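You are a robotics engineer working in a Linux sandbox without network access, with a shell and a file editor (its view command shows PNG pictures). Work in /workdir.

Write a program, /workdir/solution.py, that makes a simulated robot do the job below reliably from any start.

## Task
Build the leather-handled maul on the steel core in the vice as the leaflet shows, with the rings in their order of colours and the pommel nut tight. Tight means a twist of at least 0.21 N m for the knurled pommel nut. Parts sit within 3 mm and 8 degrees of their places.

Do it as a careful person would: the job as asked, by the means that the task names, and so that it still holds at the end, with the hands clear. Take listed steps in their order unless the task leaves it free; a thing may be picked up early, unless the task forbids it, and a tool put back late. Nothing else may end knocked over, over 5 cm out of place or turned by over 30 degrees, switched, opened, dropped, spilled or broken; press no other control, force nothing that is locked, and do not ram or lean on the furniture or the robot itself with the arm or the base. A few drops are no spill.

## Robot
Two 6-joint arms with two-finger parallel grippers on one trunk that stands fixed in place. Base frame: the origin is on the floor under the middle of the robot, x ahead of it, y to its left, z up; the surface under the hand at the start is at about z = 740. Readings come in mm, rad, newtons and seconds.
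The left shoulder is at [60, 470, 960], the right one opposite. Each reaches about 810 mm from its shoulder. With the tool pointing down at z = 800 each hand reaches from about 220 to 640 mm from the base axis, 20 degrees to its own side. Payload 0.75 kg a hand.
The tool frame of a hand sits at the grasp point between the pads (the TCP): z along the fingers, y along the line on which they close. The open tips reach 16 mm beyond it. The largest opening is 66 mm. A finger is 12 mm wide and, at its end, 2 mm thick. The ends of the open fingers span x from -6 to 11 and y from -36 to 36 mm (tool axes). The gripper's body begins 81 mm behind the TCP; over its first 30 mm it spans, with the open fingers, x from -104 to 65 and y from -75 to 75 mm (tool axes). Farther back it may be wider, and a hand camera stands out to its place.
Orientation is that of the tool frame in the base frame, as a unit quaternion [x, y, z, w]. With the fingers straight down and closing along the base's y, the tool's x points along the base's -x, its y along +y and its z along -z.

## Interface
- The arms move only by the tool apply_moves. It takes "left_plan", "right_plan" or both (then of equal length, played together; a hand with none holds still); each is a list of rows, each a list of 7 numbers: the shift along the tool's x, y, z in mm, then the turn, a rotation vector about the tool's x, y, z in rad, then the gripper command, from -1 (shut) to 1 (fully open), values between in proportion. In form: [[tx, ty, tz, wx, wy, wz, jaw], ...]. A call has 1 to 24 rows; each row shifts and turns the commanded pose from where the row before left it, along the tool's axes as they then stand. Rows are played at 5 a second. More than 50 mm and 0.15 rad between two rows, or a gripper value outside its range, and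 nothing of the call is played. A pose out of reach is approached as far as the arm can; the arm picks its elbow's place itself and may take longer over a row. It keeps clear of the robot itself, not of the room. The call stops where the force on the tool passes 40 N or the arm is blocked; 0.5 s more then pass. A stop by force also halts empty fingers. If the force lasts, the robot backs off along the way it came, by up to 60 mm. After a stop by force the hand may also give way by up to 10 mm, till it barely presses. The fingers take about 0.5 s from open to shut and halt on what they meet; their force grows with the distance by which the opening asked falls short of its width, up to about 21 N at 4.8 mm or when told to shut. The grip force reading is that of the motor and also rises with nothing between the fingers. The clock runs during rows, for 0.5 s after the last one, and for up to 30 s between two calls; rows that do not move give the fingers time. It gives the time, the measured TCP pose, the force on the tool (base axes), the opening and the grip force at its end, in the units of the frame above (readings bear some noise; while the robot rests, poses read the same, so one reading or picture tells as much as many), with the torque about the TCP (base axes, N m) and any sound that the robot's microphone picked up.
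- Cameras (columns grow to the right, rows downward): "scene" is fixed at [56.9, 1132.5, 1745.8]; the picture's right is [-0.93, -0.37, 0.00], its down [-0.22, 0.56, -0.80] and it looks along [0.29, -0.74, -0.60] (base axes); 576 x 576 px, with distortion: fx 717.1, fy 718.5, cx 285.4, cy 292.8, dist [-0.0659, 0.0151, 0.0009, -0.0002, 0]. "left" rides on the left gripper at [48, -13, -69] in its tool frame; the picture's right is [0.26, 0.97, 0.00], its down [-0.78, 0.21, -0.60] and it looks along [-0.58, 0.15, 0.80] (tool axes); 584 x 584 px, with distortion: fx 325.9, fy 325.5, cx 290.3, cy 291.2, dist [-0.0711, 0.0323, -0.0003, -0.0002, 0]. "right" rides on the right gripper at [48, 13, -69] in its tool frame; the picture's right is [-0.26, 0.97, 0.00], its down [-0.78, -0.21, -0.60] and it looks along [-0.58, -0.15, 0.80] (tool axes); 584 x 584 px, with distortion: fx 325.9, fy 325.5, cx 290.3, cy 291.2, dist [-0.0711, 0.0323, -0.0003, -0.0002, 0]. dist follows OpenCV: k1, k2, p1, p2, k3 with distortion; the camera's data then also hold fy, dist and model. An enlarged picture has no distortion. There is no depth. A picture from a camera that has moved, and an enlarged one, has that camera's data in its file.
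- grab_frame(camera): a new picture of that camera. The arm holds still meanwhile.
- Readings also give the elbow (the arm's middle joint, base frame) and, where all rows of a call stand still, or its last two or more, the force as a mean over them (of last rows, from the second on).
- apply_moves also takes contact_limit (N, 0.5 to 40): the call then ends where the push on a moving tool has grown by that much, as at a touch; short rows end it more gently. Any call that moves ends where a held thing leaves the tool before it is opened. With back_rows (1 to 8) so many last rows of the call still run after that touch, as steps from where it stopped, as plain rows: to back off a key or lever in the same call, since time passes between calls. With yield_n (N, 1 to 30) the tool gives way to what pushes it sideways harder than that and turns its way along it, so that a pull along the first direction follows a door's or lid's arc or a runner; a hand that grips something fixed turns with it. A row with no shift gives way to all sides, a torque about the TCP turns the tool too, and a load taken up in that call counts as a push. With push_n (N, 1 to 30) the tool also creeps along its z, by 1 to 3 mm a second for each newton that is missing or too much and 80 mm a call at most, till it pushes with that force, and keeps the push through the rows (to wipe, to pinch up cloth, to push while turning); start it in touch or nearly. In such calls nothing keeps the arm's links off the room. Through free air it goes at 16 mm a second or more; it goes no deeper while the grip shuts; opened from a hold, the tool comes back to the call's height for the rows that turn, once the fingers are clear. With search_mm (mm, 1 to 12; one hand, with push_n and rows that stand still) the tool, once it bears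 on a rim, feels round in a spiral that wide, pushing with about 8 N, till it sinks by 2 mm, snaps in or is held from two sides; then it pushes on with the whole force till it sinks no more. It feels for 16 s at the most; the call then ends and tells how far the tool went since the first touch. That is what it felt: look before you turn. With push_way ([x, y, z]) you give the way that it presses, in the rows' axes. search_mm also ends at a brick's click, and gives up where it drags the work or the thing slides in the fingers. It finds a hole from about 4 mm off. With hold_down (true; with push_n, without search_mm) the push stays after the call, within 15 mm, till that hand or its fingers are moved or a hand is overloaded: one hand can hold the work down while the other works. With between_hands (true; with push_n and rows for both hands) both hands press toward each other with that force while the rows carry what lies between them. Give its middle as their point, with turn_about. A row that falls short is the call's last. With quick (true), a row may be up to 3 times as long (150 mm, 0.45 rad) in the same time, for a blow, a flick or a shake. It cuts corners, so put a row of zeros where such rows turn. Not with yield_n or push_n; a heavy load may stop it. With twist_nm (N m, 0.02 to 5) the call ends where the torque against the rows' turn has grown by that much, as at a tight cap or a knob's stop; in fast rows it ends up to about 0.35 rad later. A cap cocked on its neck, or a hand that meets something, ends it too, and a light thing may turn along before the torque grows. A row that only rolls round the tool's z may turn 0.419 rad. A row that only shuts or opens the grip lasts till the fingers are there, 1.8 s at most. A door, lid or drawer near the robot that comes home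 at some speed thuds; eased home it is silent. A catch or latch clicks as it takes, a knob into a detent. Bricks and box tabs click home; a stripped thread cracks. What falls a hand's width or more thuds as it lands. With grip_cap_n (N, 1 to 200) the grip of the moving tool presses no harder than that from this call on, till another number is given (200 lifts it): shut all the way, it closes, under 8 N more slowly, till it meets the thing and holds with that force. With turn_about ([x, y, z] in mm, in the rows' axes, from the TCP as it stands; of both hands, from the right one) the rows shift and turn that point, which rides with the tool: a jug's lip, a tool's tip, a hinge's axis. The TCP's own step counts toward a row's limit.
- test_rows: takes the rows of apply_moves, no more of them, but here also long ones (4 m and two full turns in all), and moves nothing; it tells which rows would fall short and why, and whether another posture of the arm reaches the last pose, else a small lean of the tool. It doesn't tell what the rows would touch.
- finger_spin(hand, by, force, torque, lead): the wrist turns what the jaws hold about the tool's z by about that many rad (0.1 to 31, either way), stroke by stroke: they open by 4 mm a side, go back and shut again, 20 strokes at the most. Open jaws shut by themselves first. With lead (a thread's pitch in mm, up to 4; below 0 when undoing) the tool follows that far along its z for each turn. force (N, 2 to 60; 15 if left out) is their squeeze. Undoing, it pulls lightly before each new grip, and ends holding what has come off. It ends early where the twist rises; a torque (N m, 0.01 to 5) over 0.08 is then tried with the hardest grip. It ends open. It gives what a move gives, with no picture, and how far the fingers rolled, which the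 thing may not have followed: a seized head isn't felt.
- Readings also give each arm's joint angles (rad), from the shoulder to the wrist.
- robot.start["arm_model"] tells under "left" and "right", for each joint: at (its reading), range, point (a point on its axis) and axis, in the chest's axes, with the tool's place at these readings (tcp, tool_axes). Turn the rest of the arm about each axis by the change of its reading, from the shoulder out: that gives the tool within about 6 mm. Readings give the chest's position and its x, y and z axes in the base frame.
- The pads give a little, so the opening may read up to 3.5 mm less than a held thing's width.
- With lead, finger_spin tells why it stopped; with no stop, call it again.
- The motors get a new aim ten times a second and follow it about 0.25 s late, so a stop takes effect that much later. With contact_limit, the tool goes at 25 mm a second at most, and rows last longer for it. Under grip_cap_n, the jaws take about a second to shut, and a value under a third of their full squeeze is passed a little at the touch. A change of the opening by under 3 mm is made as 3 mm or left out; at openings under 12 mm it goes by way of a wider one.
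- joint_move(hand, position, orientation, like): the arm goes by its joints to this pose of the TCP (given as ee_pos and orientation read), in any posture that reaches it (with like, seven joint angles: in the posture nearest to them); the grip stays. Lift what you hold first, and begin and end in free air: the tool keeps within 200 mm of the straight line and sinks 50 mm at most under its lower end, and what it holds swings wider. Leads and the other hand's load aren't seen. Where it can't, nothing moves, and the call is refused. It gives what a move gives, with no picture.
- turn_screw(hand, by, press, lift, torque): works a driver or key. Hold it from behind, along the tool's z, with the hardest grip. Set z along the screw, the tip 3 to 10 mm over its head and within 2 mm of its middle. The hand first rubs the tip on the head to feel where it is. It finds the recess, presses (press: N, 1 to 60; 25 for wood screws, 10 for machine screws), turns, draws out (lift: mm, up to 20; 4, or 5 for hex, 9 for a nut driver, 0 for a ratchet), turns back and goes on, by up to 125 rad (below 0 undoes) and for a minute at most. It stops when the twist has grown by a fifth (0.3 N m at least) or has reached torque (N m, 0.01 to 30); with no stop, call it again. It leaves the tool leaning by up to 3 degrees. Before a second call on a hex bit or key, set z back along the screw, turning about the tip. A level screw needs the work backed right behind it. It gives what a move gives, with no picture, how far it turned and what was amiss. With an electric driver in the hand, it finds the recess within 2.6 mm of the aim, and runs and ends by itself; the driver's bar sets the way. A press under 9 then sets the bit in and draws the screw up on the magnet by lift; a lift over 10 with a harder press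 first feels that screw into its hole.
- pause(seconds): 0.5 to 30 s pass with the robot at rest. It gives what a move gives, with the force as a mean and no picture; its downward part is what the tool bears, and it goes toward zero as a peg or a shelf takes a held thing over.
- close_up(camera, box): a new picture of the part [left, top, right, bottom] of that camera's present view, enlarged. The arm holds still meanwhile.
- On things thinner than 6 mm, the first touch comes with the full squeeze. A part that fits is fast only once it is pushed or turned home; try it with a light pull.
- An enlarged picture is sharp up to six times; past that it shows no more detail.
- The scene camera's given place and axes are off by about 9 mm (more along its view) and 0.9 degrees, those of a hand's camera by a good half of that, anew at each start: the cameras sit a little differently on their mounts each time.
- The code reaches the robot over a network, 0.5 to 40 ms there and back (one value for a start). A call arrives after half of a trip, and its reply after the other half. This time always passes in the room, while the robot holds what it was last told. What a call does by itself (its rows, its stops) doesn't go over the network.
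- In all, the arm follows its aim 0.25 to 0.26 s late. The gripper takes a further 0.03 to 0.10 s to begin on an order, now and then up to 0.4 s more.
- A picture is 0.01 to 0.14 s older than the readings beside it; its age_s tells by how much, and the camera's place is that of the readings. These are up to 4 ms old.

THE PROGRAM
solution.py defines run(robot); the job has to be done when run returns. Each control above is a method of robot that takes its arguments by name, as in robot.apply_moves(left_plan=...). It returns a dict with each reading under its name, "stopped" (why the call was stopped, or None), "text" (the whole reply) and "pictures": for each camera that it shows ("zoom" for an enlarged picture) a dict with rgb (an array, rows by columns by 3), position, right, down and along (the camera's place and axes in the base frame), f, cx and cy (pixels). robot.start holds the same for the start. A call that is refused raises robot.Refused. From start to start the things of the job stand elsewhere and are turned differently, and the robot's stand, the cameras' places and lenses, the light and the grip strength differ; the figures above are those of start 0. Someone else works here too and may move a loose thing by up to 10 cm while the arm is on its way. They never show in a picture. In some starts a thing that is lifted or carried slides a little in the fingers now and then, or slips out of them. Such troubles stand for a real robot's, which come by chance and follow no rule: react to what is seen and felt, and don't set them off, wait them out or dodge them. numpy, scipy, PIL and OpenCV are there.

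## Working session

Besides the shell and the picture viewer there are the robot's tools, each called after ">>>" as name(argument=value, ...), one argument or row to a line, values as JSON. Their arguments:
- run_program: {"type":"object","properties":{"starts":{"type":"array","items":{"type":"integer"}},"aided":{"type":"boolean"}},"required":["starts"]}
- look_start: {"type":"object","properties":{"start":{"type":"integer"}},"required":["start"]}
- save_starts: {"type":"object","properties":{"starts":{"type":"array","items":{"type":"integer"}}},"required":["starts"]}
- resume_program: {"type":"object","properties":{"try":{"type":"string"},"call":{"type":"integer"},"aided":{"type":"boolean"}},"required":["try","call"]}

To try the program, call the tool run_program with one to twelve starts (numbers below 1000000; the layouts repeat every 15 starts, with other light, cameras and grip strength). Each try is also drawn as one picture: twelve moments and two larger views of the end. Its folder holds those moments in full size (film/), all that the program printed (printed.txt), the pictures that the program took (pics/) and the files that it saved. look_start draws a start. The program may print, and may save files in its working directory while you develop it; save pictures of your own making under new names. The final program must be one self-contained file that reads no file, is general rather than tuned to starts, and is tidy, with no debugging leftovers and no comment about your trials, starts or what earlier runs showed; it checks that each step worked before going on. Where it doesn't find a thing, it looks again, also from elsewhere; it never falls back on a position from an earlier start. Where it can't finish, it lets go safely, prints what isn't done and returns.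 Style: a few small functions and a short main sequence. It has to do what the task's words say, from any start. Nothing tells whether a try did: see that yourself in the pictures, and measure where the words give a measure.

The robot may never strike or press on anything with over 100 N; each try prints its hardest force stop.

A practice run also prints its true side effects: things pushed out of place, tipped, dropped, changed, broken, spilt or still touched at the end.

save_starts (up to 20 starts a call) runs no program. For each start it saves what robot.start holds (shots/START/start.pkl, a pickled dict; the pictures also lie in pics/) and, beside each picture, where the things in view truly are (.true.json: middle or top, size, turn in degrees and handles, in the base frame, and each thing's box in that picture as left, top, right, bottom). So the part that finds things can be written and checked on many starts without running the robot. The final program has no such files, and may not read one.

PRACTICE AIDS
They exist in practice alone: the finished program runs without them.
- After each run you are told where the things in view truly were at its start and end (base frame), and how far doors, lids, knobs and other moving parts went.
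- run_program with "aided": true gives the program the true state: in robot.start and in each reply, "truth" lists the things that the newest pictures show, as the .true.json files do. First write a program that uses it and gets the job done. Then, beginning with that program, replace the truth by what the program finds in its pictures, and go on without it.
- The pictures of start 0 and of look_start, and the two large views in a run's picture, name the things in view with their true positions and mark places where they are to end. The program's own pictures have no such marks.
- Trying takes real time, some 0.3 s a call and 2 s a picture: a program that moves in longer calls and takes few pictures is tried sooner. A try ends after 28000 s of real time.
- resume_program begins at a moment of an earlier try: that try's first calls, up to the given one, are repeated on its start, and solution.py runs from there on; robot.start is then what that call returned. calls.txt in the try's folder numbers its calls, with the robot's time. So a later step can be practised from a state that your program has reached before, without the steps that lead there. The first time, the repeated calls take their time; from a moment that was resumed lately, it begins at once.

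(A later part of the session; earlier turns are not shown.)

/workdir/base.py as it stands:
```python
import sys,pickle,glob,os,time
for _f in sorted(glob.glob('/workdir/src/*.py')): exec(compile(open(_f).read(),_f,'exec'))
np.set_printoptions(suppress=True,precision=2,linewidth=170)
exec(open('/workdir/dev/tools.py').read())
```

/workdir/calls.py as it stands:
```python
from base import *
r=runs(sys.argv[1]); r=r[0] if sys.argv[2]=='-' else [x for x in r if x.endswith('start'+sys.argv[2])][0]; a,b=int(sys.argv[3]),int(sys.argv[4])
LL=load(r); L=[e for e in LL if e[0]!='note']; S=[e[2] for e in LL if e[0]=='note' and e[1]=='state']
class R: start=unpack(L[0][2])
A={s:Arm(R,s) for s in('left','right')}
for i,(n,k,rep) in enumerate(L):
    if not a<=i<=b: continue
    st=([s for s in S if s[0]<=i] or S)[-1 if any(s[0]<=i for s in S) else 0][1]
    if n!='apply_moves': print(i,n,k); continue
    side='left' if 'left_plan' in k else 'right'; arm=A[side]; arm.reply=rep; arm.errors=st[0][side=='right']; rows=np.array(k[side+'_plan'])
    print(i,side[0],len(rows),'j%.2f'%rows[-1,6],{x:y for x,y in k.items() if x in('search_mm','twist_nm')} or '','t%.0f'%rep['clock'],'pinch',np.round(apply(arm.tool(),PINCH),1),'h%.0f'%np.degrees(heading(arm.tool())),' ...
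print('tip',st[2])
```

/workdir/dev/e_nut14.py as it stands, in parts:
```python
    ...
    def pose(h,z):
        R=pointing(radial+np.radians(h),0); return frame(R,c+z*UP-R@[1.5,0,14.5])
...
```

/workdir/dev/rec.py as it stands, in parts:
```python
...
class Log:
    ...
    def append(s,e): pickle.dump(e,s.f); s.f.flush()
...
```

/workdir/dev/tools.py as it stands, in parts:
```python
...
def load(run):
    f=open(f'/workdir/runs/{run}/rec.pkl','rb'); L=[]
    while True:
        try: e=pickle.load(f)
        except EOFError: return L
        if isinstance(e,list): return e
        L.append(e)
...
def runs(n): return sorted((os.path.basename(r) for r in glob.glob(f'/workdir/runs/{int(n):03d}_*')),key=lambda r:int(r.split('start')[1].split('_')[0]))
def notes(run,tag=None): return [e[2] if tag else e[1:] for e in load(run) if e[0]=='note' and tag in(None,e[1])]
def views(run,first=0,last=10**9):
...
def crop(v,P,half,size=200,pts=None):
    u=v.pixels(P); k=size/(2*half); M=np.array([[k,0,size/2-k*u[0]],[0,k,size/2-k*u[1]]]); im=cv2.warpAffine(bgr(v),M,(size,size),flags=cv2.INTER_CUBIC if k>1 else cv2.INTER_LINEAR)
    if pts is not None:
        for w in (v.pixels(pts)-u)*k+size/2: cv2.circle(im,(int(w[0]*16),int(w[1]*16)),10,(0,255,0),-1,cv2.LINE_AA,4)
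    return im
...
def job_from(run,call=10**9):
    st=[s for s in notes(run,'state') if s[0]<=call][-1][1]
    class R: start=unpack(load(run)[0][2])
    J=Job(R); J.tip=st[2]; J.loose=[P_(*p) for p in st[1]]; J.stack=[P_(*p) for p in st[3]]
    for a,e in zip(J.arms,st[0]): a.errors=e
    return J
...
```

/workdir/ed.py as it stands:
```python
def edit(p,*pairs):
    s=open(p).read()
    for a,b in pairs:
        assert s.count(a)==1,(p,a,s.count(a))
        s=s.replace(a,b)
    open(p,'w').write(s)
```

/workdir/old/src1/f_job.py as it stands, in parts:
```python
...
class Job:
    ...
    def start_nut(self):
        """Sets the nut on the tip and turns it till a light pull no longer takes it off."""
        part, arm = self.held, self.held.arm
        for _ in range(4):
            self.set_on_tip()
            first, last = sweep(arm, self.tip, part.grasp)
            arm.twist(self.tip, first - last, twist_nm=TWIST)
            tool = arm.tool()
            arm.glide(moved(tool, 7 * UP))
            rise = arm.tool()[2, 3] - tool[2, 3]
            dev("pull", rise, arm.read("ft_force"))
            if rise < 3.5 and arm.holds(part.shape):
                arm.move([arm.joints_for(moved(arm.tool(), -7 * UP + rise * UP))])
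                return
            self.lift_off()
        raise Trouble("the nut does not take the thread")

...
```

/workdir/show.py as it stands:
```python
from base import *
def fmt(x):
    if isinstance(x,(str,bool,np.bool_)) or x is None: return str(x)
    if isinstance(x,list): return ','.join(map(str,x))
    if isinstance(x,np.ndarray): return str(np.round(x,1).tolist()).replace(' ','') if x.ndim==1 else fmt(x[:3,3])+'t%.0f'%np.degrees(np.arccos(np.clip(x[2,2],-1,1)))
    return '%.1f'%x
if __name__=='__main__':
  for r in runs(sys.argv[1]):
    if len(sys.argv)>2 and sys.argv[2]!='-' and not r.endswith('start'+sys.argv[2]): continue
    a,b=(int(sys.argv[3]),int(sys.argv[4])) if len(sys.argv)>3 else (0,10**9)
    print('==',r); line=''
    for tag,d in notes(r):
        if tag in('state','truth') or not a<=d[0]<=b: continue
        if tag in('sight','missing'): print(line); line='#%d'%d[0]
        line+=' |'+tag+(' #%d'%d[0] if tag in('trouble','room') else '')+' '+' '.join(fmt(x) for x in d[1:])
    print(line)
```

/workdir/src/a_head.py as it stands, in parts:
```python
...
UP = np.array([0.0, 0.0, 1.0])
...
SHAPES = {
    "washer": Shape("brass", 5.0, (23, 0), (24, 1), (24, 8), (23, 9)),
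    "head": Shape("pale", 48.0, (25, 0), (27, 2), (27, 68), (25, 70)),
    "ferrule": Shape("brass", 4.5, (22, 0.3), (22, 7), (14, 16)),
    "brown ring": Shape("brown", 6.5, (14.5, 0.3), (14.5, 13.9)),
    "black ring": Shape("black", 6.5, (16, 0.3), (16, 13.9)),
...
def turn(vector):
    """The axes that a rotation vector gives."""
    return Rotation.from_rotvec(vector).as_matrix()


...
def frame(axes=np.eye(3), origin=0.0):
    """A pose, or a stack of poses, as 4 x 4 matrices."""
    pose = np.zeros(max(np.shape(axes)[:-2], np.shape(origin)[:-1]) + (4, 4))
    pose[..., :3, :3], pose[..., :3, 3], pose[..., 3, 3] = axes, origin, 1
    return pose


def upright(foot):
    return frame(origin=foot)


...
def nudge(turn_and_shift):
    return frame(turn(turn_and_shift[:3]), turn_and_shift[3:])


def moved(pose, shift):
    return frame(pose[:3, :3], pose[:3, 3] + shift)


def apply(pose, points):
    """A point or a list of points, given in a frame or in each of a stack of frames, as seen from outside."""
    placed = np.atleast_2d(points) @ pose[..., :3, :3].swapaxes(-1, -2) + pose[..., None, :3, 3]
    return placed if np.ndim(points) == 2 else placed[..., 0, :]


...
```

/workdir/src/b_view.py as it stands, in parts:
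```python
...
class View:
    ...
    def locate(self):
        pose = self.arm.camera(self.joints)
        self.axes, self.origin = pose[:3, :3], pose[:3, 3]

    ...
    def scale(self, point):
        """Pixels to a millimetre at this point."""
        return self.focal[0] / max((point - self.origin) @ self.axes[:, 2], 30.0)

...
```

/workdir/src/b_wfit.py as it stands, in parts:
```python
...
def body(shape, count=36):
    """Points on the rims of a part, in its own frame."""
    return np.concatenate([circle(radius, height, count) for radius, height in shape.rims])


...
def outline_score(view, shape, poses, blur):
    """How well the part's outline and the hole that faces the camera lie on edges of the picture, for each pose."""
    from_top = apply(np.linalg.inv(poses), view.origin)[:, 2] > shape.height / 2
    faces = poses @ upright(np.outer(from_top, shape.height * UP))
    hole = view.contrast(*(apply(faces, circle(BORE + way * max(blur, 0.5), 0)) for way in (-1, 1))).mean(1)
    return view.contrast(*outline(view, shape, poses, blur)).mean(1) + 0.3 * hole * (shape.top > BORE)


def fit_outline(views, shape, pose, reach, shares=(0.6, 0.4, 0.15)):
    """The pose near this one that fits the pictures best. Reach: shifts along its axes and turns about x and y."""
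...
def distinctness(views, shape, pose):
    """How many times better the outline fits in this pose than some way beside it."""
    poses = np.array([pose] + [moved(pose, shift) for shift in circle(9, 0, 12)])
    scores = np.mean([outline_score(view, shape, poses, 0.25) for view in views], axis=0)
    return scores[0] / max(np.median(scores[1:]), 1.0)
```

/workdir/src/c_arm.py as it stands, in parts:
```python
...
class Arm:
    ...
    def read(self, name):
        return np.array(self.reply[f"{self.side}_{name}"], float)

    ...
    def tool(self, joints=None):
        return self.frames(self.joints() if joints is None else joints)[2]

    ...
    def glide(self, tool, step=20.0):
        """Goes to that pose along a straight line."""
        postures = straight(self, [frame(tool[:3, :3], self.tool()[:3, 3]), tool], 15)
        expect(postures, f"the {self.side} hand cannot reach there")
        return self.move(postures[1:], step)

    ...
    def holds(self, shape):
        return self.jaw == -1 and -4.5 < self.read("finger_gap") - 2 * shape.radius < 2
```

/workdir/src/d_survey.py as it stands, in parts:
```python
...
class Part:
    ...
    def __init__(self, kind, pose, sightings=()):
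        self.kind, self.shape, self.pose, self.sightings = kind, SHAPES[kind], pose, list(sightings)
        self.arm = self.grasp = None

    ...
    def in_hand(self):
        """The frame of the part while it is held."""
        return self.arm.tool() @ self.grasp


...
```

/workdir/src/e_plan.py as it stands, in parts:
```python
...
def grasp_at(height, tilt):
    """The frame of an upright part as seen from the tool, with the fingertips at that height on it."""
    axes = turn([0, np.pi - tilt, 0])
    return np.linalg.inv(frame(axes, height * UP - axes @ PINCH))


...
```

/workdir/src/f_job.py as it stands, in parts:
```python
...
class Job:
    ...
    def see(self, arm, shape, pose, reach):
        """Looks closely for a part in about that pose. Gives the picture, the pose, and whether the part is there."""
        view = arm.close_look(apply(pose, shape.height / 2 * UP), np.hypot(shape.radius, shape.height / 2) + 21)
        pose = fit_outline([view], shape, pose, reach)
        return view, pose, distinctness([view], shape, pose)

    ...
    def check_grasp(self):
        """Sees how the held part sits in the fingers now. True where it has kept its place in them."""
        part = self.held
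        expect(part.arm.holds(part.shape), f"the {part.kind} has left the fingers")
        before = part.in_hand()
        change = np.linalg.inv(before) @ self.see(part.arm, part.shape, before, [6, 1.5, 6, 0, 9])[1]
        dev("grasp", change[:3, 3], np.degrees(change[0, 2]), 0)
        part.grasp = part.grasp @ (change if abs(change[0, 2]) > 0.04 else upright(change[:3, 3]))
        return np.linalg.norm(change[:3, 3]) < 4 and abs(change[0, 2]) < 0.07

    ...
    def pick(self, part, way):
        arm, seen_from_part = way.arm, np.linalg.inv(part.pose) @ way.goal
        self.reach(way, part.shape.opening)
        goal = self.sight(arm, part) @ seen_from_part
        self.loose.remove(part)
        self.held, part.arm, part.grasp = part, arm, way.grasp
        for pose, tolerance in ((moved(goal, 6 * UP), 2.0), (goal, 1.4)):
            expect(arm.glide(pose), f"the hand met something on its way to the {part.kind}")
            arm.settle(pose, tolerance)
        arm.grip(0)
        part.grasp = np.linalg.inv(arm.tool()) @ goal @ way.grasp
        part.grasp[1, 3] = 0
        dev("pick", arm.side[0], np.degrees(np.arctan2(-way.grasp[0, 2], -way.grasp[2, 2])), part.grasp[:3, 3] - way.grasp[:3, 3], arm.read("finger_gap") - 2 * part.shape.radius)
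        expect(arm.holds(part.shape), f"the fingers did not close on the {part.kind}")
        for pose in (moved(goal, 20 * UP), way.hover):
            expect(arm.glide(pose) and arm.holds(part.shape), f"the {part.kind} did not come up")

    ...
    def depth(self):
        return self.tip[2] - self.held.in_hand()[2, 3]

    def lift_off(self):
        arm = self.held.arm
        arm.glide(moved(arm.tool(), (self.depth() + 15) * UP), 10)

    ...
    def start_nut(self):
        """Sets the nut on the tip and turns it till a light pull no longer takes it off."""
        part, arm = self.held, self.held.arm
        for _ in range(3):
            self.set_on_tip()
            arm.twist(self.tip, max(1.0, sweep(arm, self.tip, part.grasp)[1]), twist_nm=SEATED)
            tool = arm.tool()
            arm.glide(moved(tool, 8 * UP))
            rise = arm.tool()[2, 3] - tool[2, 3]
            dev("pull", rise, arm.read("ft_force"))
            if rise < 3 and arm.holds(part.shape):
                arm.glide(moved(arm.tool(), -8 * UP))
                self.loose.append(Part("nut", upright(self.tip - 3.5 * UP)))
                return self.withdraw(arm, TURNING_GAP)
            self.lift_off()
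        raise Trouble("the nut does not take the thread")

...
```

>>> run_program(
  starts=[120,122,123,124,125,127],
  aided=true,
)

```text
start 120: the program ran to its end; ended at 1408 s after 631 calls; force stops 0; side effects: none; picture: runs/047_start120/film.png
truly, at the start (base frame, mm): wide brass washer middle [306.0, 114.0, 744.0], turned -59.0 degrees; maul head middle [439.0, 413.0, 775.0], turned -57.0 degrees; tapered brass ferrule middle [582.0, -34.0, 748.0], turned -111.0 degrees; leather handle ring middle [398.0, -26.0, 747.0], turned 73.0 degrees; leather handle ring middle [331.0, -34.0, 747.0], turned 64.0 degrees; leather handle ring middle [639.0, 68.0, 747.0], turned -12.0 degrees; leather handle ring middle [486.0, 289.0, 747.0], turned -86.0 degrees; leather handle ring middle [625.0, 275.0, 747.0], turned -153.0 degrees; leather handle ring middle [374.0, 268.0, 747.0], turned 91.0 degrees; leather handle ring middle [496.0, -56.0, 747.0], turned -60.0 degrees; steel butt ring middle [384.0, 61.0, 745.0], turned 169.0 degrees; knurled pommel nut middle [547.0, 134.0, 751.0], turned -38.0 degrees
truly, at the end (base frame, mm): wide brass washer middle [465.0, 120.0, 778.0], turned 17.0 degrees; maul head middle [465.0, 120.0, 818.0], turned -20.0 degrees; tapered brass ferrule middle [465.0, 120.0, 861.0], turned -106.0 degrees; leather handle ring middle [465.0, 120.0, 959.0], turned 92.0 degrees; leather handle ring middle [465.0, 120.0, 890.0], turned 91.0 degrees; leather handle ring middle [465.0, 120.0, 932.0], turned -22.0 degrees; leather handle ring middle [465.0, 120.0, 918.0], turned -57.0 degrees; leather handle ring middle [465.0, 120.0, 904.0], turned -175.0 degrees; leather handle ring middle [465.0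, 120.0, 945.0], turned 140.0 degrees; leather handle ring middle [465.0, 120.0, 876.0], turned -114.0 degrees; steel butt ring middle [465.0, 120.0, 971.0], turned 152.0 degrees; knurled pommel nut middle [465.0, 120.0, 988.0], turned -14.0 degrees; dog collar middle [440.0, -512.0, 755.0], turned -90.0 degrees
Trouble: the washer did not come up.
Trouble: the right hand stopped in row 13 (right hand): the held thing left the tool; the commanded pose is now the measured one.
Trouble: the nut has left the fingers.
The nut took a twist of 0.30 N m.
The maul is built and its nut is tight.

start 122: the program ran to its end; ended at 1354 s after 607 calls; force stops 0; side effects: none; picture: runs/047_start122/film.png
truly, at the start (base frame, mm): wide brass washer middle [374.0, 196.0, 744.0], turned -49.0 degrees; maul head middle [599.0, 220.0, 775.0], turned -80.0 degrees; tapered brass ferrule middle [307.0, 35.0, 748.0], turned -175.0 degrees; leather handle ring middle [249.0, -60.0, 747.0], turned -172.0 degrees; leather handle ring middle [570.0, 1.0, 747.0], turned -176.0 degrees; leather handle ring middle [626.0, 32.0, 747.0], turned -44.0 degrees; leather handle ring middle [466.0, -98.0, 747.0], turned -119.0 degrees; leather handle ring middle [293.0, 257.0, 747.0], turned 118.0 degrees; leather handle ring middle [321.0, -116.0, 747.0], turned -144.0 degrees; leather handle ring middle [466.0, 129.0, 747.0], turned -170.0 degrees; steel butt ring middle [565.0, -89.0, 745.0], turned 105.0 degrees; knurled pommel nut middle [384.0, -3.0, 751.0], turned -81.0 degrees
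truly, at the end (base frame, mm): wide brass washer middle [465.0, 20.0, 778.0], turned -61.0 degrees; maul head middle [465.0, 20.0, 818.0], turned -154.0 degrees; tapered brass ferrule middle [465.0, 20.0, 861.0], turned -117.0 degrees; leather handle ring middle [465.0, 20.0, 876.0], turned -121.0 degrees; leather handle ring middle [465.0, 20.0, 945.0], turned 162.0 degrees; leather handle ring middle [465.0, 20.0, 932.0], turned -21.0 degrees; leather handle ring middle [465.0, 20.0, 918.0], turned -145.0 degrees; leather handle ring middle [465.0, 20.0, 904.0], turned 147.0 degrees; leather handle ring middle [465.0, 20.0, 890.0], turned -124.0 degrees; leather handle ring middle [465.0, 20.0, 959.0], turned -148.0 degrees; steel butt ring middle [465.0, 20.0, 971.0], turned 99.0 degrees; knurled pommel nut middle [465.0, 20.0, 988.0], turned -137.0 degrees
Trouble: the left hand stopped in row 9 (left hand): the held thing left the tool; the commanded pose is now the measured one.
The nut took a twist of 0.28 N m.
The maul is built and its nut is tight.

start 123: the program ran to its end; ended at 1254 s after 535 calls; force stops 0; side effects: none; picture: runs/047_start123/film.png
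truly, at the start (base frame, mm): wide brass washer middle [347.0, 33.0, 744.0], turned 55.0 degrees; maul head middle [548.0, 183.0, 775.0], turned 135.0 degrees; tapered brass ferrule middle [449.0, -244.0, 748.0], turned 172.0 degrees; leather handle ring middle [392.0, -293.0, 747.0], turned -6.0 degrees; leather handle ring middle [341.0, -157.0, 747.0], turned -4.0 degrees; leather handle ring middle [585.0, -88.0, 747.0], turned -150.0 degrees; leather handle ring middle [521.0, -211.0, 747.0], turned 104.0 degrees; leather handle ring middle [467.0, 171.0, 747.0], turned 106.0 degrees; leather handle ring middle [540.0, -288.0, 747.0], turned -36.0 degrees; leather handle ring middle [479.0, 62.0, 747.0], turned 94.0 degrees; steel butt ring middle [434.0, -146.0, 745.0], turned -120.0 degrees; knurled pommel nut middle [550.0, 14.0, 751.0], turned 153.0 degrees
truly, at the end (base frame, mm): wide brass washer middle [465.0, -30.0, 778.0], turned 92.0 degrees; maul head middle [465.0, -30.0, 818.0], turned 116.0 degrees; tapered brass ferrule middle [465.0, -30.0, 861.0], turned 141.0 degrees; leather handle ring middle [465.0, -30.0, 959.0], turned 6.0 degrees; leather handle ring middle [465.0, -30.0, 890.0], turned -7.0 degrees; leather handle ring middle [465.0, -30.0, 904.0], turned -143.0 degrees; leather handle ring middle [465.0, -30.0, 918.0], turned 123.0 degrees; leather handle ring middle [465.0, -30.0, 932.0], turned 76.0 degrees; leather handle ring middle [465.0, -30.0, 946.0], turned -9.0 degrees; leather handle ring middle [465.0, -30.0, 876.0], turned 113.0 degrees; steel butt ring middle [464.0, -30.0, 971.0], turned -143.0 degrees; knurled pommel nut middle [465.0, -30.0, 988.0], turned 143.0 degrees
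Trouble: the fingers did not close on the teal ring.
The nut took a twist of 0.38 N m.
The maul is built and its nut is tight.

start 124: the program ran to its end; ended at 1045 s after 438 calls; force stops 0; side effects: none; picture: runs/047_start124/film.png
truly, at the start (base frame, mm): wide brass washer middle [471.0, -274.0, 744.0], turned 51.0 degrees; maul head middle [378.0, -83.0, 775.0], turned -91.0 degrees; tapered brass ferrule middle [598.0, -354.0, 748.0], turned 166.0 degrees; leather handle ring middle [374.0, 11.0, 747.0], turned 60.0 degrees; leather handle ring middle [471.0, 238.0, 747.0], turned 162.0 degrees; leather handle ring middle [285.0, -374.0, 747.0], turned 52.0 degrees; leather handle ring middle [623.0, -247.0, 747.0], turned -59.0 degrees; leather handle ring middle [455.0, 90.0, 747.0], turned -97.0 degrees; leather handle ring middle [486.0, -413.0, 747.0], turned 111.0 degrees; leather handle ring middle [576.0, -103.0, 747.0], turned -98.0 degrees; steel butt ring middle [549.0, -231.0, 745.0], turned -39.0 degrees; knurled pommel nut middle [352.0, -294.0, 751.0], turned 48.0 degrees
truly, at the end (base frame, mm): wide brass washer middle [465.0, -130.0, 778.0], turned 92.0 degrees; maul head middle [465.0, -130.0, 818.0], turned -97.0 degrees; tapered brass ferrule middle [465.0, -130.0, 861.0], turned -117.0 degrees; leather handle ring middle [465.0, -130.0, 876.0], turned 98.0 degrees; leather handle ring middle [465.0, -130.0, 945.0], turned 141.0 degrees; leather handle ring middle [465.0, -130.0, 932.0], turned 11.0 degrees; leather handle ring middle [465.0, -130.0, 918.0], turned -39.0 degrees; leather handle ring middle [465.0, -130.0, 904.0], turned -118.0 degrees; leather handle ring middle [465.0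, -130.0, 890.0], turned 112.0 degrees; leather handle ring middle [465.0, -130.0, 959.0], turned -150.0 degrees; steel butt ring middle [465.0, -130.0, 971.0], turned -39.0 degrees; knurled pommel nut middle [465.0, -130.0, 988.0], turned 40.0 degrees
The nut took a twist of 0.34 N m.
The maul is built and its nut is tight.

start 125: the program ran to its end; ended at 1386 s after 546 calls; force stops 1, the hardest at 52 N; side effects: none; picture: runs/047_start125/film.png
truly, at the start (base frame, mm): wide brass washer middle [287.0, 90.0, 744.0], turned -167.0 degrees; maul head middle [363.0, 292.0, 775.0], turned 152.0 degrees; tapered brass ferrule middle [657.0, -313.0, 748.0], turned -48.0 degrees; leather handle ring middle [312.0, -204.0, 747.0], turned 169.0 degrees; leather handle ring middle [368.0, -110.0, 747.0], turned 159.0 degrees; leather handle ring middle [489.0, -283.0, 747.0], turned 6.0 degrees; leather handle ring middle [531.0, -124.0, 747.0], turned 39.0 degrees; leather handle ring middle [461.0, 126.0, 747.0], turned -143.0 degrees; leather handle ring middle [561.0, 34.0, 747.0], turned -94.0 degrees; leather handle ring middle [410.0, 68.0, 747.0], turned 86.0 degrees; steel butt ring middle [454.0, -170.0, 745.0], turned 140.0 degrees; knurled pommel nut middle [401.0, -30.0, 751.0], turned 148.0 degrees
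truly, at the end (base frame, mm): wide brass washer middle [465.0, -30.0, 778.0], turned -150.0 degrees; maul head middle [465.0, -30.0, 818.0], turned 130.0 degrees; tapered brass ferrule middle [465.0, -30.0, 861.0], turned 40.0 degrees; leather handle ring middle [465.0, -30.0, 876.0], turned -173.0 degrees; leather handle ring middle [465.0, -30.0, 890.0], turned 146.0 degrees; leather handle ring middle [465.0, -30.0, 932.0], turned -7.0 degrees; leather handle ring middle [465.0, -30.0, 918.0], turned 5.0 degrees; leather handle ring middle [465.0, -30.0, 904.0], turned -123.0 degrees; leather handle ring middle [465.0, -30.0, 945.0], turned -72.0 degrees; leather handle ring middle [465.0, -30.0, 959.0], turned 48.0 degrees; steel butt ring middle [465.0, -30.0, 971.0], turned -175.0 degrees; knurled pommel nut middle [465.0, -30.0, 988.0], turned 134.0 degrees
Trouble: the butt ring does not go on the core.
The nut took a twist of 0.34 N m.
The maul is built and its nut is tight.

start 127: the program ran to its end; ended at 1099 s after 486 calls; force stops 0; side effects: none; picture: runs/047_start127/film.png
truly, at the start (base frame, mm): wide brass washer middle [540.0, 137.0, 744.0], turned -46.0 degrees; maul head middle [319.0, -93.0, 775.0], turned -51.0 degrees; tapered brass ferrule middle [392.0, 27.0, 748.0], turned -54.0 degrees; leather handle ring middle [266.0, -162.0, 747.0], turned -85.0 degrees; leather handle ring middle [366.0, -219.0, 747.0], turned 30.0 degrees; leather handle ring middle [561.0, 55.0, 747.0], turned 100.0 degrees; leather handle ring middle [600.0, -112.0, 747.0], turned 45.0 degrees; leather handle ring middle [342.0, 128.0, 747.0], turned 157.0 degrees; leather handle ring middle [514.0, -15.0, 747.0],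 turned -48.0 degrees; leather handle ring middle [628.0, -255.0, 747.0], turned -168.0 degrees; steel butt ring middle [438.0, -465.0, 745.0], turned 20.0 degrees; knurled pommel nut middle [581.0, -177.0, 751.0], turned -170.0 degrees
truly, at the end (base frame, mm): wide brass washer middle [465.0, -130.0, 778.0], turned -93.0 degrees; maul head middle [465.0, -130.0, 818.0], turned -121.0 degrees; tapered brass ferrule middle [465.0, -130.0, 861.0], turned -135.0 degrees; leather handle ring middle [465.0, -130.0, 959.0], turned -147.0 degrees; leather handle ring middle [465.0, -130.0, 890.0], turned 81.0 degrees; leather handle ring middle [465.0, -130.0, 932.0], turned 49.0 degrees; leather handle ring middle [465.0, -130.0, 918.0], turned 46.0 degrees; leather handle ring middle [465.0, -130.0, 904.0], turned 137.0 degrees; leather handle ring middle [465.0, -130.0, 945.0], turned 38.0 degrees; leather handle ring middle [465.0, -130.0, 876.0], turned 148.0 degrees; steel butt ring middle [465.0, -130.0, 971.0], turned 142.0 degrees; knurled pommel nut middle [465.0, -130.0, 988.0], turned 129.0 degrees
The nut took a twist of 0.30 N m.
The maul is built and its nut is tight.
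```

```bash
cd /workdir && python brief.py 47 | cut -c1-200
```

```text
== 047_start120 lifts 14
  #59 TROUBLE washer 3.6s after grip [288. 163. 815.] stopped in row 5 (left hand): the held thing left the tool; the comman
     moved: [('washer', [304, 140, 744], 0)]
     moved: [('washer', [304, 140, 744], 0)]
  #113 found washer [300.5,144.2,740.0]t0
  #149 in head [ -5.2   0.3 -11.1]
  #167 TROUBLE ferrule 6.9s after grip [ 526.   10. 1043.] stopped in row 13 (right hand): the held thing left the tool; the comm
     moved: [('ferrule', [554, -30, 748], 0)]
     moved: [('ferrule', [554, -30, 748], 0)]
  #220 found ferrule [553.8,-19.2,740.0]t0
  #367 in black ring [ 4.7 -3.5 -0.2]
  #437 pull 4.0   #439 TROUBLE nut 38.3s after grip [ 458.  107. 1055.] None
     moved: []
     moved: []
  #492 found nut [462.7,128.3,985.0]t0
tight 0.01(0.09) tight 0.27(0.05) tight 0.30(0.06)   room {}   turns 20 total 5.9 ['1.92', '1.92', '1.92', '1.93', '1.92', '0.75*']
== 047_start122 lifts 14
  #250 TROUBLE brown ring 5.7s after grip [ 456.  165. 1050.] stopped in row 9 (left hand): the held thing left the tool; the comman
     moved: [('brown ring', [464, 144, 755], 90)]
     moved: [('brown ring', [464, 144, 755], 90)]
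  #303 found brown ring [465.1,146.6,754.3]t89
  #320 put 0.4 [291.1,189.6,741.1] 0.5
  #374 in butt ring [  3.2   4.2 -23.4]
  #399 pull 0.0 tight 0.27(0.06) tight 0.23(0.10) tight 0.28(0.07)   room {}   turns 26 total 6.0 ['1.56', '1.57', '1.56', '1.56', '1.56', '1.06*']
== 047_start123 lifts 13
  #178 TROUBLE teal ring 0.0s after grip [584. -95. 759.] None
     moved: [('teal ring', [628, -177, 747], 0)]
     moved: [('teal ring', [628, -177, 747], 0)]
  #231 found teal ring [632.1,-175.5,740.0]t0
  #392 pull -0.0 tight 0.30(0.04) tight 0.38(0.07)   room {}   turns 22 total 6.0 ['1.74', '1.74', '1.74', '1.74', '1.74', '1.07*']
== 047_start124 lifts 12
  #321 pull 0.1 tight 0.30(0.07) tight 0.34(0.04)   room {}   turns 20 total 6.0 ['1.91', '1.91', '1.92', '1.92', '1.92', '1.21*']
== 047_start125 lifts 13
  #295 grasp butt ring [ 7.8 -1.8  4.1] 8deg 0.0
  #298 grasp butt ring [-5.3  1.1  2.6] -3deg 0.0
  #324 TROUBLE butt ring 199.6s after grip [ 466.  -41. 1006.] None
     moved: []
  #335 put 31.9 [370.5,110.3,754.1] 0.5
     moved: [('butt ring', [365, 108, 745], 0)]
  #387 found butt ring [368.6,107.2,740.0]t0
  #428 pull 0.1 tight 0.30(0.10) tight 0.34(0.07)   room {79: ('washer', 2.4)}   turns 21 total 6.0 ['1.92', '1.93', '1.92', '1.92', '1.91', '1.52*']
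== 047_start127 lifts 12
  #330 pull 0.3 tight 0.02(0.07) tight 0.30(0.07) tight 0.30(0.05)   room {}   turns 20 total 5.9 ['1.92', '1.91', '1.91', '1.92', '1.91', '0.38*']
```

```bash
cd /workdir && python show.py 47 125 278 336 | cut -c1-1200; python calls.py 47 125 285 326 | cut -c1-175 | grep -v close_up; python calls.py 47 120 433 439 | cut -c1-190
```

```text
== 047_start125
 |seat [0.5,0.3,0.5] 2.6 |route 26.8 |route 59.5
#283 |sight butt ring [0.0,0.4] 5.2 1.0 |pick r 40.0 [0.1,0.0,1.0] -1.6 |route -3.1 |route 19.4 |grasp [-1.1,-0.3,0.3] -0.2 0.0 |at [-0.0,0.1,3.1] |in [0.7,0.6,-22.0] |grasp [7.8,-1.8,4.1] 8.0 0.0 |route 14.5 |route 17.4 |route 17.4 |grasp [-5.3,1.1,2.6] -3.1 0.0 |route 14.5 |route 15.2 |route 16.1 |route 16.1 |grasp [0.9,-0.3,-0.8] 1.3 0.0 |at [0.7,-0.4,6.6] |in [3.0,2.4,-7.0] |more 14.3 |more 14.9 |more 14.9 |more 14.9 |grasp [-1.4,-0.0,1.5] 6.8 0.0 |route 0.4 |route 7.8 |route 7.8 |grasp [-1.8,0.4,0.5] -0.8 0.0 |at [1.0,-0.1,4.9] |in [0.5,0.4,-13.0] |more 13.2 |more 13.3 |more 13.2 |more 13.4 |grasp [-1.0,0.2,0.8] 1.9 0.0 |trouble #324  |route -13.5 |route -5.6 |route 2.5 |route 11.5 |grasp [1.1,-0.1,-0.6] 9.8 0.0 |put 31.9 [370.5,110.3,754.1] 0.5
285 r 4 j0.45  t642 pinch [ 457.8 -172.2  750.4] h-0 F [-2. -2.  1.] M [-0.02 -0.02 -0.01] gap 48.7 g0  
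286 r 4 j0.45  t643 pinch [ 456.2 -171.   745.9] h-0 F [-2. -3.  0.] M [-0.02 -0.01 -0.01] gap 48.7 g0  
287 r 3 j-1.00  t644 pinch [ 456.2 -170.7  745.8] h-0 F [-2. -1.  1.] M [ 0.01  0.   -0.07] gap 34.4 g30  
288 r 5 j-1.00  t646 pinch [ 456.2 -170.4  762.5] h-0 F [ 4.  2. -3.] M [0.06 0.02 0.02] gap 34.4 g30  
289 r 7 j-1.00  t648 pinch [ 426.8 -171.5  814.3] h0 F [ 2.  2. -3.] M [ 0.05 -0.01  0.01] gap 34.4 g30  
290 r 19 j-1.00  t652 pinch [ 465.7  -31.8 1018.7] h50 F [-3. -2. -2.] M [-0.08  0.03 -0.02] gap 34.4 g30  
292 r 5 j-1.00  t654 pinch [ 468.3  -28.5 1001. ] h50 F [0. 2. 2.] M [-0.09  0.07 -0.04] gap 34.4 g30  
293 r 4 j-1.00  t656 pinch [468.3 -30.1 997.8] h50 F [4. 4. 1.] M [-0.03  0.06  0.03] gap 34.4 g30  
294 r 3 j-1.00 {'search_mm': 4} t664 pinch [468.9 -29.7 972.8] h49 F [-2. -3.  4.] M [ 0.02 -0.09 -0.04] gap 34.2 g30 stopped in row 3 (right hand): it sank and bears again, o
296 r 11 j-1.00  t667 pinch [ 469.8  -30.5 1012.4] h49 F [ 1. -0. -3.] M [ 0.04 -0.06 -0.01] gap 34.2 g30  
297 r 12 j-1.00  t670 pinch [ 460.2  -31.  1019.6] h30 F [1. 0. 1.] M [-0.06  0.03 -0.01] gap 34.2 g30  
299 r 12 j-1.00  t673 pinch [ 466.6  -32.4 1012.8] h50 F [-0.  0.  2.] M [-0.06  0.05 -0.02] gap 34.2 g30  
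301 r 5 j-1.00  t675 pinch [466.7 -31.8 994.7] h50 F [-0.  2.  2.] M [ 0.   -0.01  0.  ] gap 34.2 g30  
302 r 4 j-1.00  t677 pinch [467.2 -31.8 993.7] h50 F [5. 6. 2.] M [-0.02  0.01 -0.01] gap 34.2 g30  
303 r 4 j-1.00  t678 pinch [466.7 -31.9 993.9] h50 F [7. 6. 2.] M [ 0.03 -0.08 -0.07] gap 34.2 g30  
304 r 4 j-1.00  t679 pinch [466.7 -32.  994.2] h49 F [8. 9. 2.] M [ 0.05 -0.11 -0.03] gap 34.2 g30  
305 r 4 j-1.00  t681 pinch [466.5 -32.3 994.5] h50 F [10.  9.  4.] M [ 0.09 -0.15 -0.01] gap 34.2 g30  
306 r 4 j-1.00  t682 pinch [466.3 -32.4 994.6] h49 F [9. 8. 4.] M [ 0.07 -0.14  0.  ] gap 34.2 g30  
307 r 4 j-1.00  t684 pinch [465.9 -32.7 994.4] h49 F [10.  6.  4.] M [ 0.11 -0.13 -0.01] gap 34.2 g30  
308 r 3 j-1.00 {'search_mm': 4} t690 pinch [468.3 -29.9 980.8] h49 F [0. 0. 0.] M [-0.08  0.06  0.03] gap 34.2 g30 stopped in row 3 (right hand): it sank and bears again, or i
309 r 3 j-1.00 {'search_mm': 2.5} t696 pinch [468.5 -30.2 973.4] h49 F [-2. -1.  2.] M [-0.01 -0.01  0.01] gap 34.2 g30 stopped in row 3 (right hand): it sank and bears again,
310 r 3 j-1.00 {'search_mm': 2.5} t713 pinch [469.1 -29.1 972.7] h46 F [ 3. -4.  6.] M [ 0.   -0.06 -0.03] gap 34.2 g30  
311 r 3 j-1.00 {'search_mm': 2.5} t730 pinch [469.1 -29.2 972.7] h46 F [ 4. -2.  6.] M [ 0.   -0.08 -0.02] gap 34.2 g30  
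312 r 3 j-1.00 {'search_mm': 2.5} t747 pinch [469.3 -28.9 972.7] h45 F [ 3. -6.  5.] M [-0.04 -0.02  0.  ] gap 34.2 g30  
314 r 9 j-1.00  t750 pinch [450.  -14.6 998.6] h47 F [-0. -0. -3.] M [ 0.02 -0.01 -0.01] gap 34.2 g30  
315 r 13 j-1.00  t753 pinch [ 465.9  -30.6 1015.7] h70 F [-0. -0.  1.] M [-0.05  0.07  0.03] gap 34.2 g30  
317 r 5 j-1.00  t755 pinch [468.5 -30.3 990.7] h70 F [1. 1. 1.] M [-0.01  0.07  0.  ] gap 34.2 g30  
318 r 3 j-1.00 {'search_mm': 4} t773 pinch [468.2 -29.7 972.8] h68 F [6. 5. 3.] M [-0.02  0.02  0.  ] gap 34.2 g30  
319 r 3 j-1.00 {'search_mm': 2.5} t790 pinch [468.4 -28.7 972.7] h68 F [ 3. -2.  5.] M [ 0.09 -0.09  0.02] gap 34.2 g30  
320 r 3 j-1.00 {'search_mm': 2.5} t807 pinch [469.4 -28.4 972.5] h65 F [-2. -8.  8.] M [-0.08  0.14  0.07] gap 34.2 g30  
321 r 3 j-1.00 {'search_mm': 2.5} t824 pinch [468.4 -29.3 972.6] h63 F [7. 5. 4.] M [ 0.12 -0.07  0.03] gap 34.2 g30  
322 r 3 j-1.00 {'search_mm': 2.5} t841 pinch [469.5 -28.3 972.4] h65 F [-1. -3.  7.] M [-0.04  0.07  0.04] gap 34.2 g30  
324 r 9 j-1.00  t844 pinch [468.5 -29.3 990.8] h64 F [ 2.  4. -4.] M [ 0.02 -0.07 -0.07] gap 34.2 g30  
325 pause {'seconds': 3}
326 grab_frame {'camera': 'scene'}
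tip [468.28 -30.78 989.22]
433 l 6 j-1.00  t960 pinch [ 464.8  130.  1004.8] h14 F [-0. -2.  1.] M [0.05 0.04 0.  ] gap 28.8 g23  
434 l 4 j-1.00  t962 pinch [ 465.5  129.2 1003.1] h14 F [0. 0. 0.] M [ 0.03  0.08 -0.02] gap 28.8 g23  
435 l 3 j-1.00 {'search_mm': 4} t973 pinch [463.1 128.7 995. ] h14 F [-2. -0.  1.] M [-0.19 -0.08 -0.05] gap 28.6 g23 stopped in row 3 (left hand): it sank and bears again, or is held from t
436 l 21 j-1.00 {'twist_nm': 0.2} t977 pinch [461.3 126.7 995. ] h-96 F [-6.  2. -8.] M [-0.06 -0.24  0.07] gap 28.6 g23  
437 l 4 j-1.00  t979 pinch [461.2 127.9 999. ] h-96 F [ -1.  -3. -15.] M [-0.02 -0.1   0.07] gap 28.8 g22  
438 l 5 j-1.00  t980 pinch [ 465.1  128.7 1026.9] h-96 F [-1. -1. -2.] M [ 0.03 -0.07 -0.02] gap 0.0 g16 stopped in row 4 (left hand): the held thing left the tool; the commanded pose is now
439 l 22 j-1.00  t985 pinch [ 463.2  126.4 1033.7] h14 F [ 2. -6.  2.] M [ 0.03  0.06 -0.04] gap 0.0 g16  
tip [462.89 128.3  989.02]
```

```bash
cd /workdir && cat > t1.py <<'E'
from base import *
r='047_start125'; J=job_from(r,300); A,V=views(r,first=291,last=323); V=[v for v in V]
for a,b in zip(A,J.arms): a.errors=b.errors
shape=SHAPES['butt ring']; G=[d for d in notes(r,'grasp') if 290<d[0]<324]; g=grasp_at(5,np.radians(40)); g[:3,3]+=[.1,0,1]
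ims=[]
for v,d in zip(V,G):
    v.locate(); T=v.arm.tool(v.joints); before=T@g; pose=fit_outline([v],shape,before,[6,1.5,6,0,9]); ch=np.linalg.inv(before)@pose
    print(v.call,ch[:3,3].round(1),round(np.degrees(ch[0,2])),'%.1f'%distinctness([v],shape,pose),'%.1f %.1f'%tuple(outline_score(v,shape,np.array([before,pose]),.25)))
    if v.call==291: g=g@upright(ch[:3,3])
    ims.append(crop(v,apply(before,5*UP),38*v.scale(before[:3,3]),200,apply(pose,body(shape,30))))
cv2.imwrite('v/m.png',np.hstack(ims[:6]))
E
python t1.py
```

```text
291 [-1.  -0.2  0.2] 0 4.7 12.6 17.0
295 [-0.6 -0.   0. ] 1 2.3 8.5 9.9
298 [-0.8 -0.1 -0. ] 2 4.5 11.2 15.8
300 [-1.  -0.  -0.1] 2 5.0 10.4 16.0
313 [ 0.2 -0.2 -0.4] 9 2.3 7.2 10.8
316 [-2.3 -0.1  0.3] 9 4.0 5.8 13.6
323 [-1.7 -0.2  0.5] 13 2.3 6.6 10.7
```

```bash
cd /workdir && cat >> t1.py <<'E'
dice=np.random.default_rng(1); ims=[]
for v in V[1:3]:
    T=v.arm.tool(v.joints); before=T@g; res=[]
    for i in range(10):
        b=before@nudge(dice.normal(size=6)*[.01,.01,0,.5,.3,.5]); pose=fit_outline([v],shape,b,[6,1.5,6,0,9]); ch=np.linalg.inv(before)@pose
        res.append((ch[:3,3].round().tolist(),round(np.degrees(ch[0,2])),round(float(outline_score(v,shape,pose[None],.25)[0]),1)))
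    print(res)
    wrong=before@frame(turn([0,np.radians(8),0]),[7.8,-1.8,4.1]); print(outline_score(v,shape,wrong[None],.25))
    for p in (None,before,wrong): ims.append(crop(v,apply(before,5*UP),38*v.scale(before[:3,3]),200,None if p is None else apply(p,body(shape,30))))
cv2.imwrite('v/m.png',np.hstack(ims[:6]))
E
python t1.py | tail -4
```

```text
[([-1.0, -0.0, 0.0], 1, 9.9), ([-1.0, 0.0, 0.0], 3, 9.8), ([1.0, 0.0, -0.0], 1, 9.9), ([-0.0, 0.0, 0.0], 2, 9.7), ([1.0, 0.0, -0.0], -1, 9.5), ([4.0, -1.0, 7.0], 6, 12.8), ([-1.0, -0.0, -0.0], 1, 9.8), ([-1.0, -0.0, -0.0], 1, 9.9), ([-1.0, 0.0, 0.0], 1, 9.9), ([4.0, -1.0, 7.0], 6, 12.0)]
[12.26]
[([-1.0, -0.0, -0.0], 2, 15.8), ([-1.0, -0.0, -0.0], 2, 15.8), ([-1.0, -0.0, -0.0], 2, 15.3), ([-1.0, -0.0, -0.0], 2, 15.7), ([-1.0, -0.0, 0.0], 2, 15.8), ([-1.0, -0.0, 0.0], 2, 15.8), ([-1.0, -0.0, -0.0], 2, 15.7), ([-1.0, -0.0, -0.0], 2, 15.7), ([-1.0, 0.0, 0.0], 2, 15.5), ([-1.0, -0.0, -0.0], 2, 15.8)]
[11.12]
```

View /workdir/v/m.png

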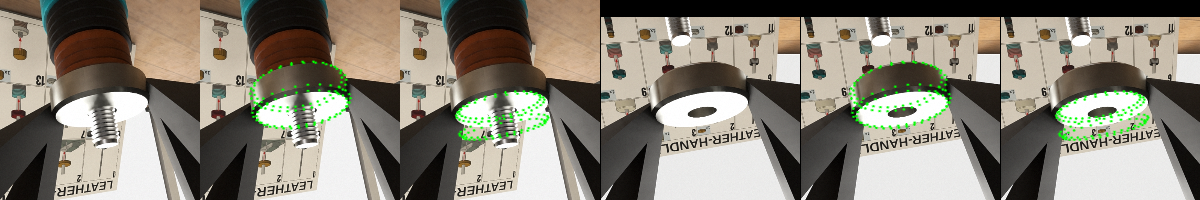

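```bash
cd /workdir && cat > t2.py <<'E'
from base import *
rows=[]
for n in sys.argv[1:]:
  for r in runs(n):
    N=notes(r); A,V=views(r,first=50); V={v.call:v for v in V}; S=[d for t,d in N if t=='state']; k=None
    for i,(t,d) in enumerate(N):
        if t=='sight': k=d[1]
        if t!='in' or k=='nut': continue
        j=i+1; depth=-d[1][2]
        while N[j][0]=='more': depth=N[j][1][1]; j+=1
        if N[j][0]!='grasp': continue
        g=N[j][1]; ok=N[j+1][0] in('end','short'); st=[s for s in S if s[0]<=g[0]][-1][1]
        for a,e in zip(A,st[0]): a.errors=e
        v=V[g[0]]; v.locate(); p=upright(st[2]+[d[1][0],d[1][1],-depth]); sh=SHAPES[k]
        if j>i+1:
            L=[e for e in load(r) if e[0]!='note']; a=v.arm; a.reply=L[d[0]][2]; T0=a.tool(); a.reply=v.reply; p=a.tool()@np.linalg.inv(T0)@upright(st[2]+d[1])
        pose=fit_outline([v],sh,p,[3,1,2.5,0,4]) ; th=distinctness([v],sh,pose); dn=st[2][2]-pose[2,3]
        new=th>1.6 and dn>16 and pose[2,2]>.99 and np.linalg.norm(pose[:2,3]-st[2][:2])<7
        rows.append((ok,new,th))
        if ok!=new or (not ok and depth>16) or (ok and th<1.9): print(r,g[0],k,'felt %.1f'%depth,'wide',g[1].round(1),round(g[2]),ok,'| narrow %.1f t%.0f d%.1f'%(dn,np.degrees(np.arccos(pose[2,2])),th),new,flush=True)
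print(len(rows),sum(not r[0] for r in rows))
E
python t2.py 42 45 > /tmp/a.txt 2>&1 & python t2.py 46 47; wait; cat /tmp/a.txt
```

```text
046_start101 64 washer felt 66.5 wide [-0.7  0.1  0.1] 6 True | narrow 67.5 t9 d2.1 False
046_start101 199 red ring felt 23.9 wide [-2.3 -0.3 -0.9] 17 False | narrow 20.6 t4 d1.4 False
046_start101 208 red ring felt 30.2 wide [-0.   0.2 -0.6] 3 True | narrow 29.5 t2 d1.4 False
046_start101 229 teal ring felt 64.6 wide [-0.8  0.1  0.2] 4 True | narrow 64.1 t2 d1.6 True
046_start102 141 brown ring felt 87.1 wide [ 0.1  0.4 -0. ] 2 True | narrow 87.6 t1 d1.9 True
046_start103 68 washer felt 64.4 wide [-0.5  0.1 -0.6] 9 False | narrow 61.4 t2 d1.9 True
046_start103 230 teal ring felt 17.3 wide [-3.6 -0.5  1. ] 9 True | narrow 15.3 t3 d1.7 False
046_start106 125 ferrule felt 59.9 wide [1.  0.5 0.1] 1 True | narrow 59.6 t0 d1.9 True
046_start111 67 washer felt 52.4 wide [-0.2  0.1  0. ] 5 True | narrow 50.4 t2 d1.9 True
046_start111 109 ferrule felt 49.8 wide [-0.6  0.3  0.8] 1 True | narrow 48.9 t1 d1.9 True
046_start111 327 brown ring felt 35.5 wide [-0.4 -0.   0.2] 4 True | narrow 35.2 t1 d1.7 True
047_start120 258 brown ring felt 32.7 wide [-1.   0.   0.1] 6 True | narrow 31.7 t4 d1.7 True
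047_start122 346 brown ring felt 36.1 wide [-0.  -0.2 -0.1] 2 True | narrow 35.9 t0 d1.9 True
047_start123 360 butt ring felt 21.9 wide [-0.5 -0.2  0.2] 7 True | narrow 20.7 t3 d1.8 True
047_start124 253 black ring felt 50.0 wide [-2.6  0.2  0.4] 3 True | narrow 50.4 t1 d1.8 True
047_start125 256 black ring felt 49.6 wide [-1.   0.2  0.1] -1 True | narrow 49.5 t1 d1.9 True
047_start125 275 brown ring felt 35.8 wide [0.1 0.  0. ] 1 True | narrow 35.6 t0 d1.9 True
047_start125 295 butt ring felt 22.0 wide [ 7.8 -1.8  4.1] 8 False | narrow 21.9 t1 d2.2 True
047_start127 99 head felt 76.5 wide [0.2 0.  1.6] 0 True | narrow 75.0 t1 d1.5 False
047_start127 238 teal ring felt 63.3 wide [-1.3 -0.3  0.3] 3 True | narrow 63.1 t0 d1.8 True
047_start127 308 butt ring felt 20.5 wide [ 0.1 -0.2  0.4] 10 True | narrow 20.6 t2 d1.5 False
139 7
042_start18 120 ferrule felt 67.0 wide [-0.6  0.2  0.1] 4 True | narrow 66.7 t6 d1.9 True
042_start18 294 brown ring felt 36.8 wide [ 0.3 -0.  -0.2] 1 True | narrow 36.6 t1 d1.8 True
042_start18 318 butt ring felt 22.7 wide [-0.6 -0.2 -0.4] 9 True | narrow 22.8 t3 d1.8 True
042_start21 110 ferrule felt 84.6 wide [-0.2  0.2  0.1] 1 True | narrow 84.6 t1 d1.9 True
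042_start21 268 brown ring felt 34.6 wide [-0.6 -0.1  0.1] 4 True | narrow 34.3 t2 d1.7 True
042_start23 72 washer felt 67.2 wide [-0.7 -0.   0.2] 7 True | narrow 64.1 t1 d1.9 True
042_start23 383 butt ring felt 22.4 wide [ 1.6 -0.4  0.6] 5 True | narrow 22.0 t3 d1.9 True
042_start24 296 butt ring felt 22.1 wide [-1.4  0.1  0.8] 6 True | narrow 22.6 t2 d1.8 True
042_start28 202 brown ring felt 28.0 wide [-1.9 -0.   0.7] 7 True | narrow 26.9 t1 d1.8 True
045_start15 89 head felt 68.9 wide [-0.2  0.   0.9] 0 True | narrow 66.2 t0 d1.5 False
045_start15 113 ferrule felt 61.8 wide [-0.5  0.5  1.1] 2 True | narrow 60.3 t1 d1.9 True
045_start15 136 brown ring felt 72.2 wide [-0.3  0.1 -0. ] 4 True | narrow 72.2 t2 d1.8 True
045_start15 224 teal ring felt 59.8 wide [-0.2  0.2 -0.2] 3 True | narrow 59.6 t1 d1.9 True
045_start16 80 washer felt 71.5 wide [ 1.2  0.9 -3.7] 14 False | narrow 71.1 t5 d2.2 True
045_start16 95 washer felt 71.9 wide [ 1.2 -1.1  0. ] -1 True | narrow 71.4 t2 d1.4 False
045_start19 83 head felt 75.3 wide [ 0.5 -0.2  1.6] 0 True | narrow 73.6 t2 d1.6 False
045_start19 238 black ring felt 49.9 wide [-4.7 -0.2  0.7] 2 True | narrow 49.6 t0 d1.9 True
045_start22 97 head felt 56.9 wide [ 0.9 -0.6 -0.1] 1 True | narrow 55.6 t0 d1.4 False
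045_start25 136 brown ring felt 65.5 wide [-0.  0.  0.] -1 True | narrow 65.5 t0 d1.9 True
045_start25 250 teal ring felt 48.4 wide [ 0.2  0.  -0.1] 0 True | narrow 48.4 t1 d1.9 True
045_start25 307 brown ring felt 28.3 wide [-1.8 -0.5  0.5] 15 True | narrow 25.9 t8 d1.6 False
137 5
```

```bash
cd /workdir && python - <<'E'
from base import *
print([(round(float(d[1]),1),round(float(d[2][2]))) for n in(39,40,42,45,46,47) for r in runs(n) for d in notes(r,'pull')])
from ed import edit
edit('src/f_job.py',
('''        before = part.in_hand()
        change = np.linalg.inv(before) @ self.see(part.arm, part.shape, before, [6, 1.5, 6, 0, 9])[1]
''','''        before, reach = part.in_hand(), [6, 1.5, 6, 0, 9]
        view, pose, _ = self.see(part.arm, part.shape, before, reach)
        if np.linalg.norm(part.grasp[:3, 3] - part.first_grasp[:3, 3]) > 4:
            poses = np.array([pose, fit_outline([view], part.shape, part.arm.tool() @ part.first_grasp, reach)])
            pose = poses[outline_score(view, part.shape, poses, 0.25).argmax()]
        change = np.linalg.inv(before) @ pose
'''),
('''        part.grasp = np.linalg.inv(arm.tool()) @ goal @ way.grasp
''','''        part.grasp = part.first_grasp = np.linalg.inv(arm.tool()) @ goal @ way.grasp
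'''),
('(self.depth() + 15) * UP','(self.depth() + 22) * UP'),
('''            arm.glide(moved(tool, 8 * UP))
            rise = arm.tool()[2, 3] - tool[2, 3]
''','''            arm.glide(moved(tool, 7 * UP))
            rise = arm.tool()[2, 3] - tool[2, 3]
'''),
('''            if rise < 3 and arm.holds(part.shape):
                arm.glide(moved(arm.tool(), -8 * UP))
''','''            if rise < 2.5 or arm.read("ft_force")[2] < -10 or not arm.holds(part.shape):
                arm.glide(moved(arm.tool(), -7 * UP))
'''))
edit('src/d_survey.py',('self.arm = self.grasp = None','self.arm = self.grasp = self.first_grasp = None'))
E
sed -n '/def start_nut/,/def swing_back/p' src/f_job.py
```

```text
[(0.4, -8), (0.3, -11), (0.3, -6), (1.5, -18), (0.1, -5), (0.2, -7), (-0.0, 4), (0.2, -6), (0.3, -10), (0.3, -7), (0.2, -19), (0.1, 4), (0.4, -15), (0.0, 3), (0.2, 4), (0.1, 3), (0.6, -2), (0.2, -12), (0.2, -16), (0.3, -6), (0.3, -12), (-0.1, 5), (0.0, 3), (0.1, -8), (0.2, 0), (0.3, -7), (0.2, -19), (0.5, -12), (4.0, -15), (0.0, -1), (-0.0, 3), (0.1, -8), (0.1, -12), (0.3, -9)]
    def start_nut(self):
        """Sets the nut on the tip and turns it till a light pull no longer takes it off."""
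        part, arm = self.held, self.held.arm
        for _ in range(3):
            self.set_on_tip()
            arm.twist(self.tip, max(1.0, sweep(arm, self.tip, part.grasp)[1]), twist_nm=SEATED)
            tool = arm.tool()
            arm.glide(moved(tool, 7 * UP))
            rise = arm.tool()[2, 3] - tool[2, 3]
            dev("pull", rise, arm.read("ft_force"))
            if rise < 2.5 or arm.read("ft_force")[2] < -10 or not arm.holds(part.shape):
                arm.glide(moved(arm.tool(), -7 * UP))
                self.loose.append(Part("nut", upright(self.tip - 3.5 * UP)))
                return self.withdraw(arm, TURNING_GAP)
            self.lift_off()
        raise Trouble("the nut does not take the thread")

    def swing_back(self, arm, foot):
```

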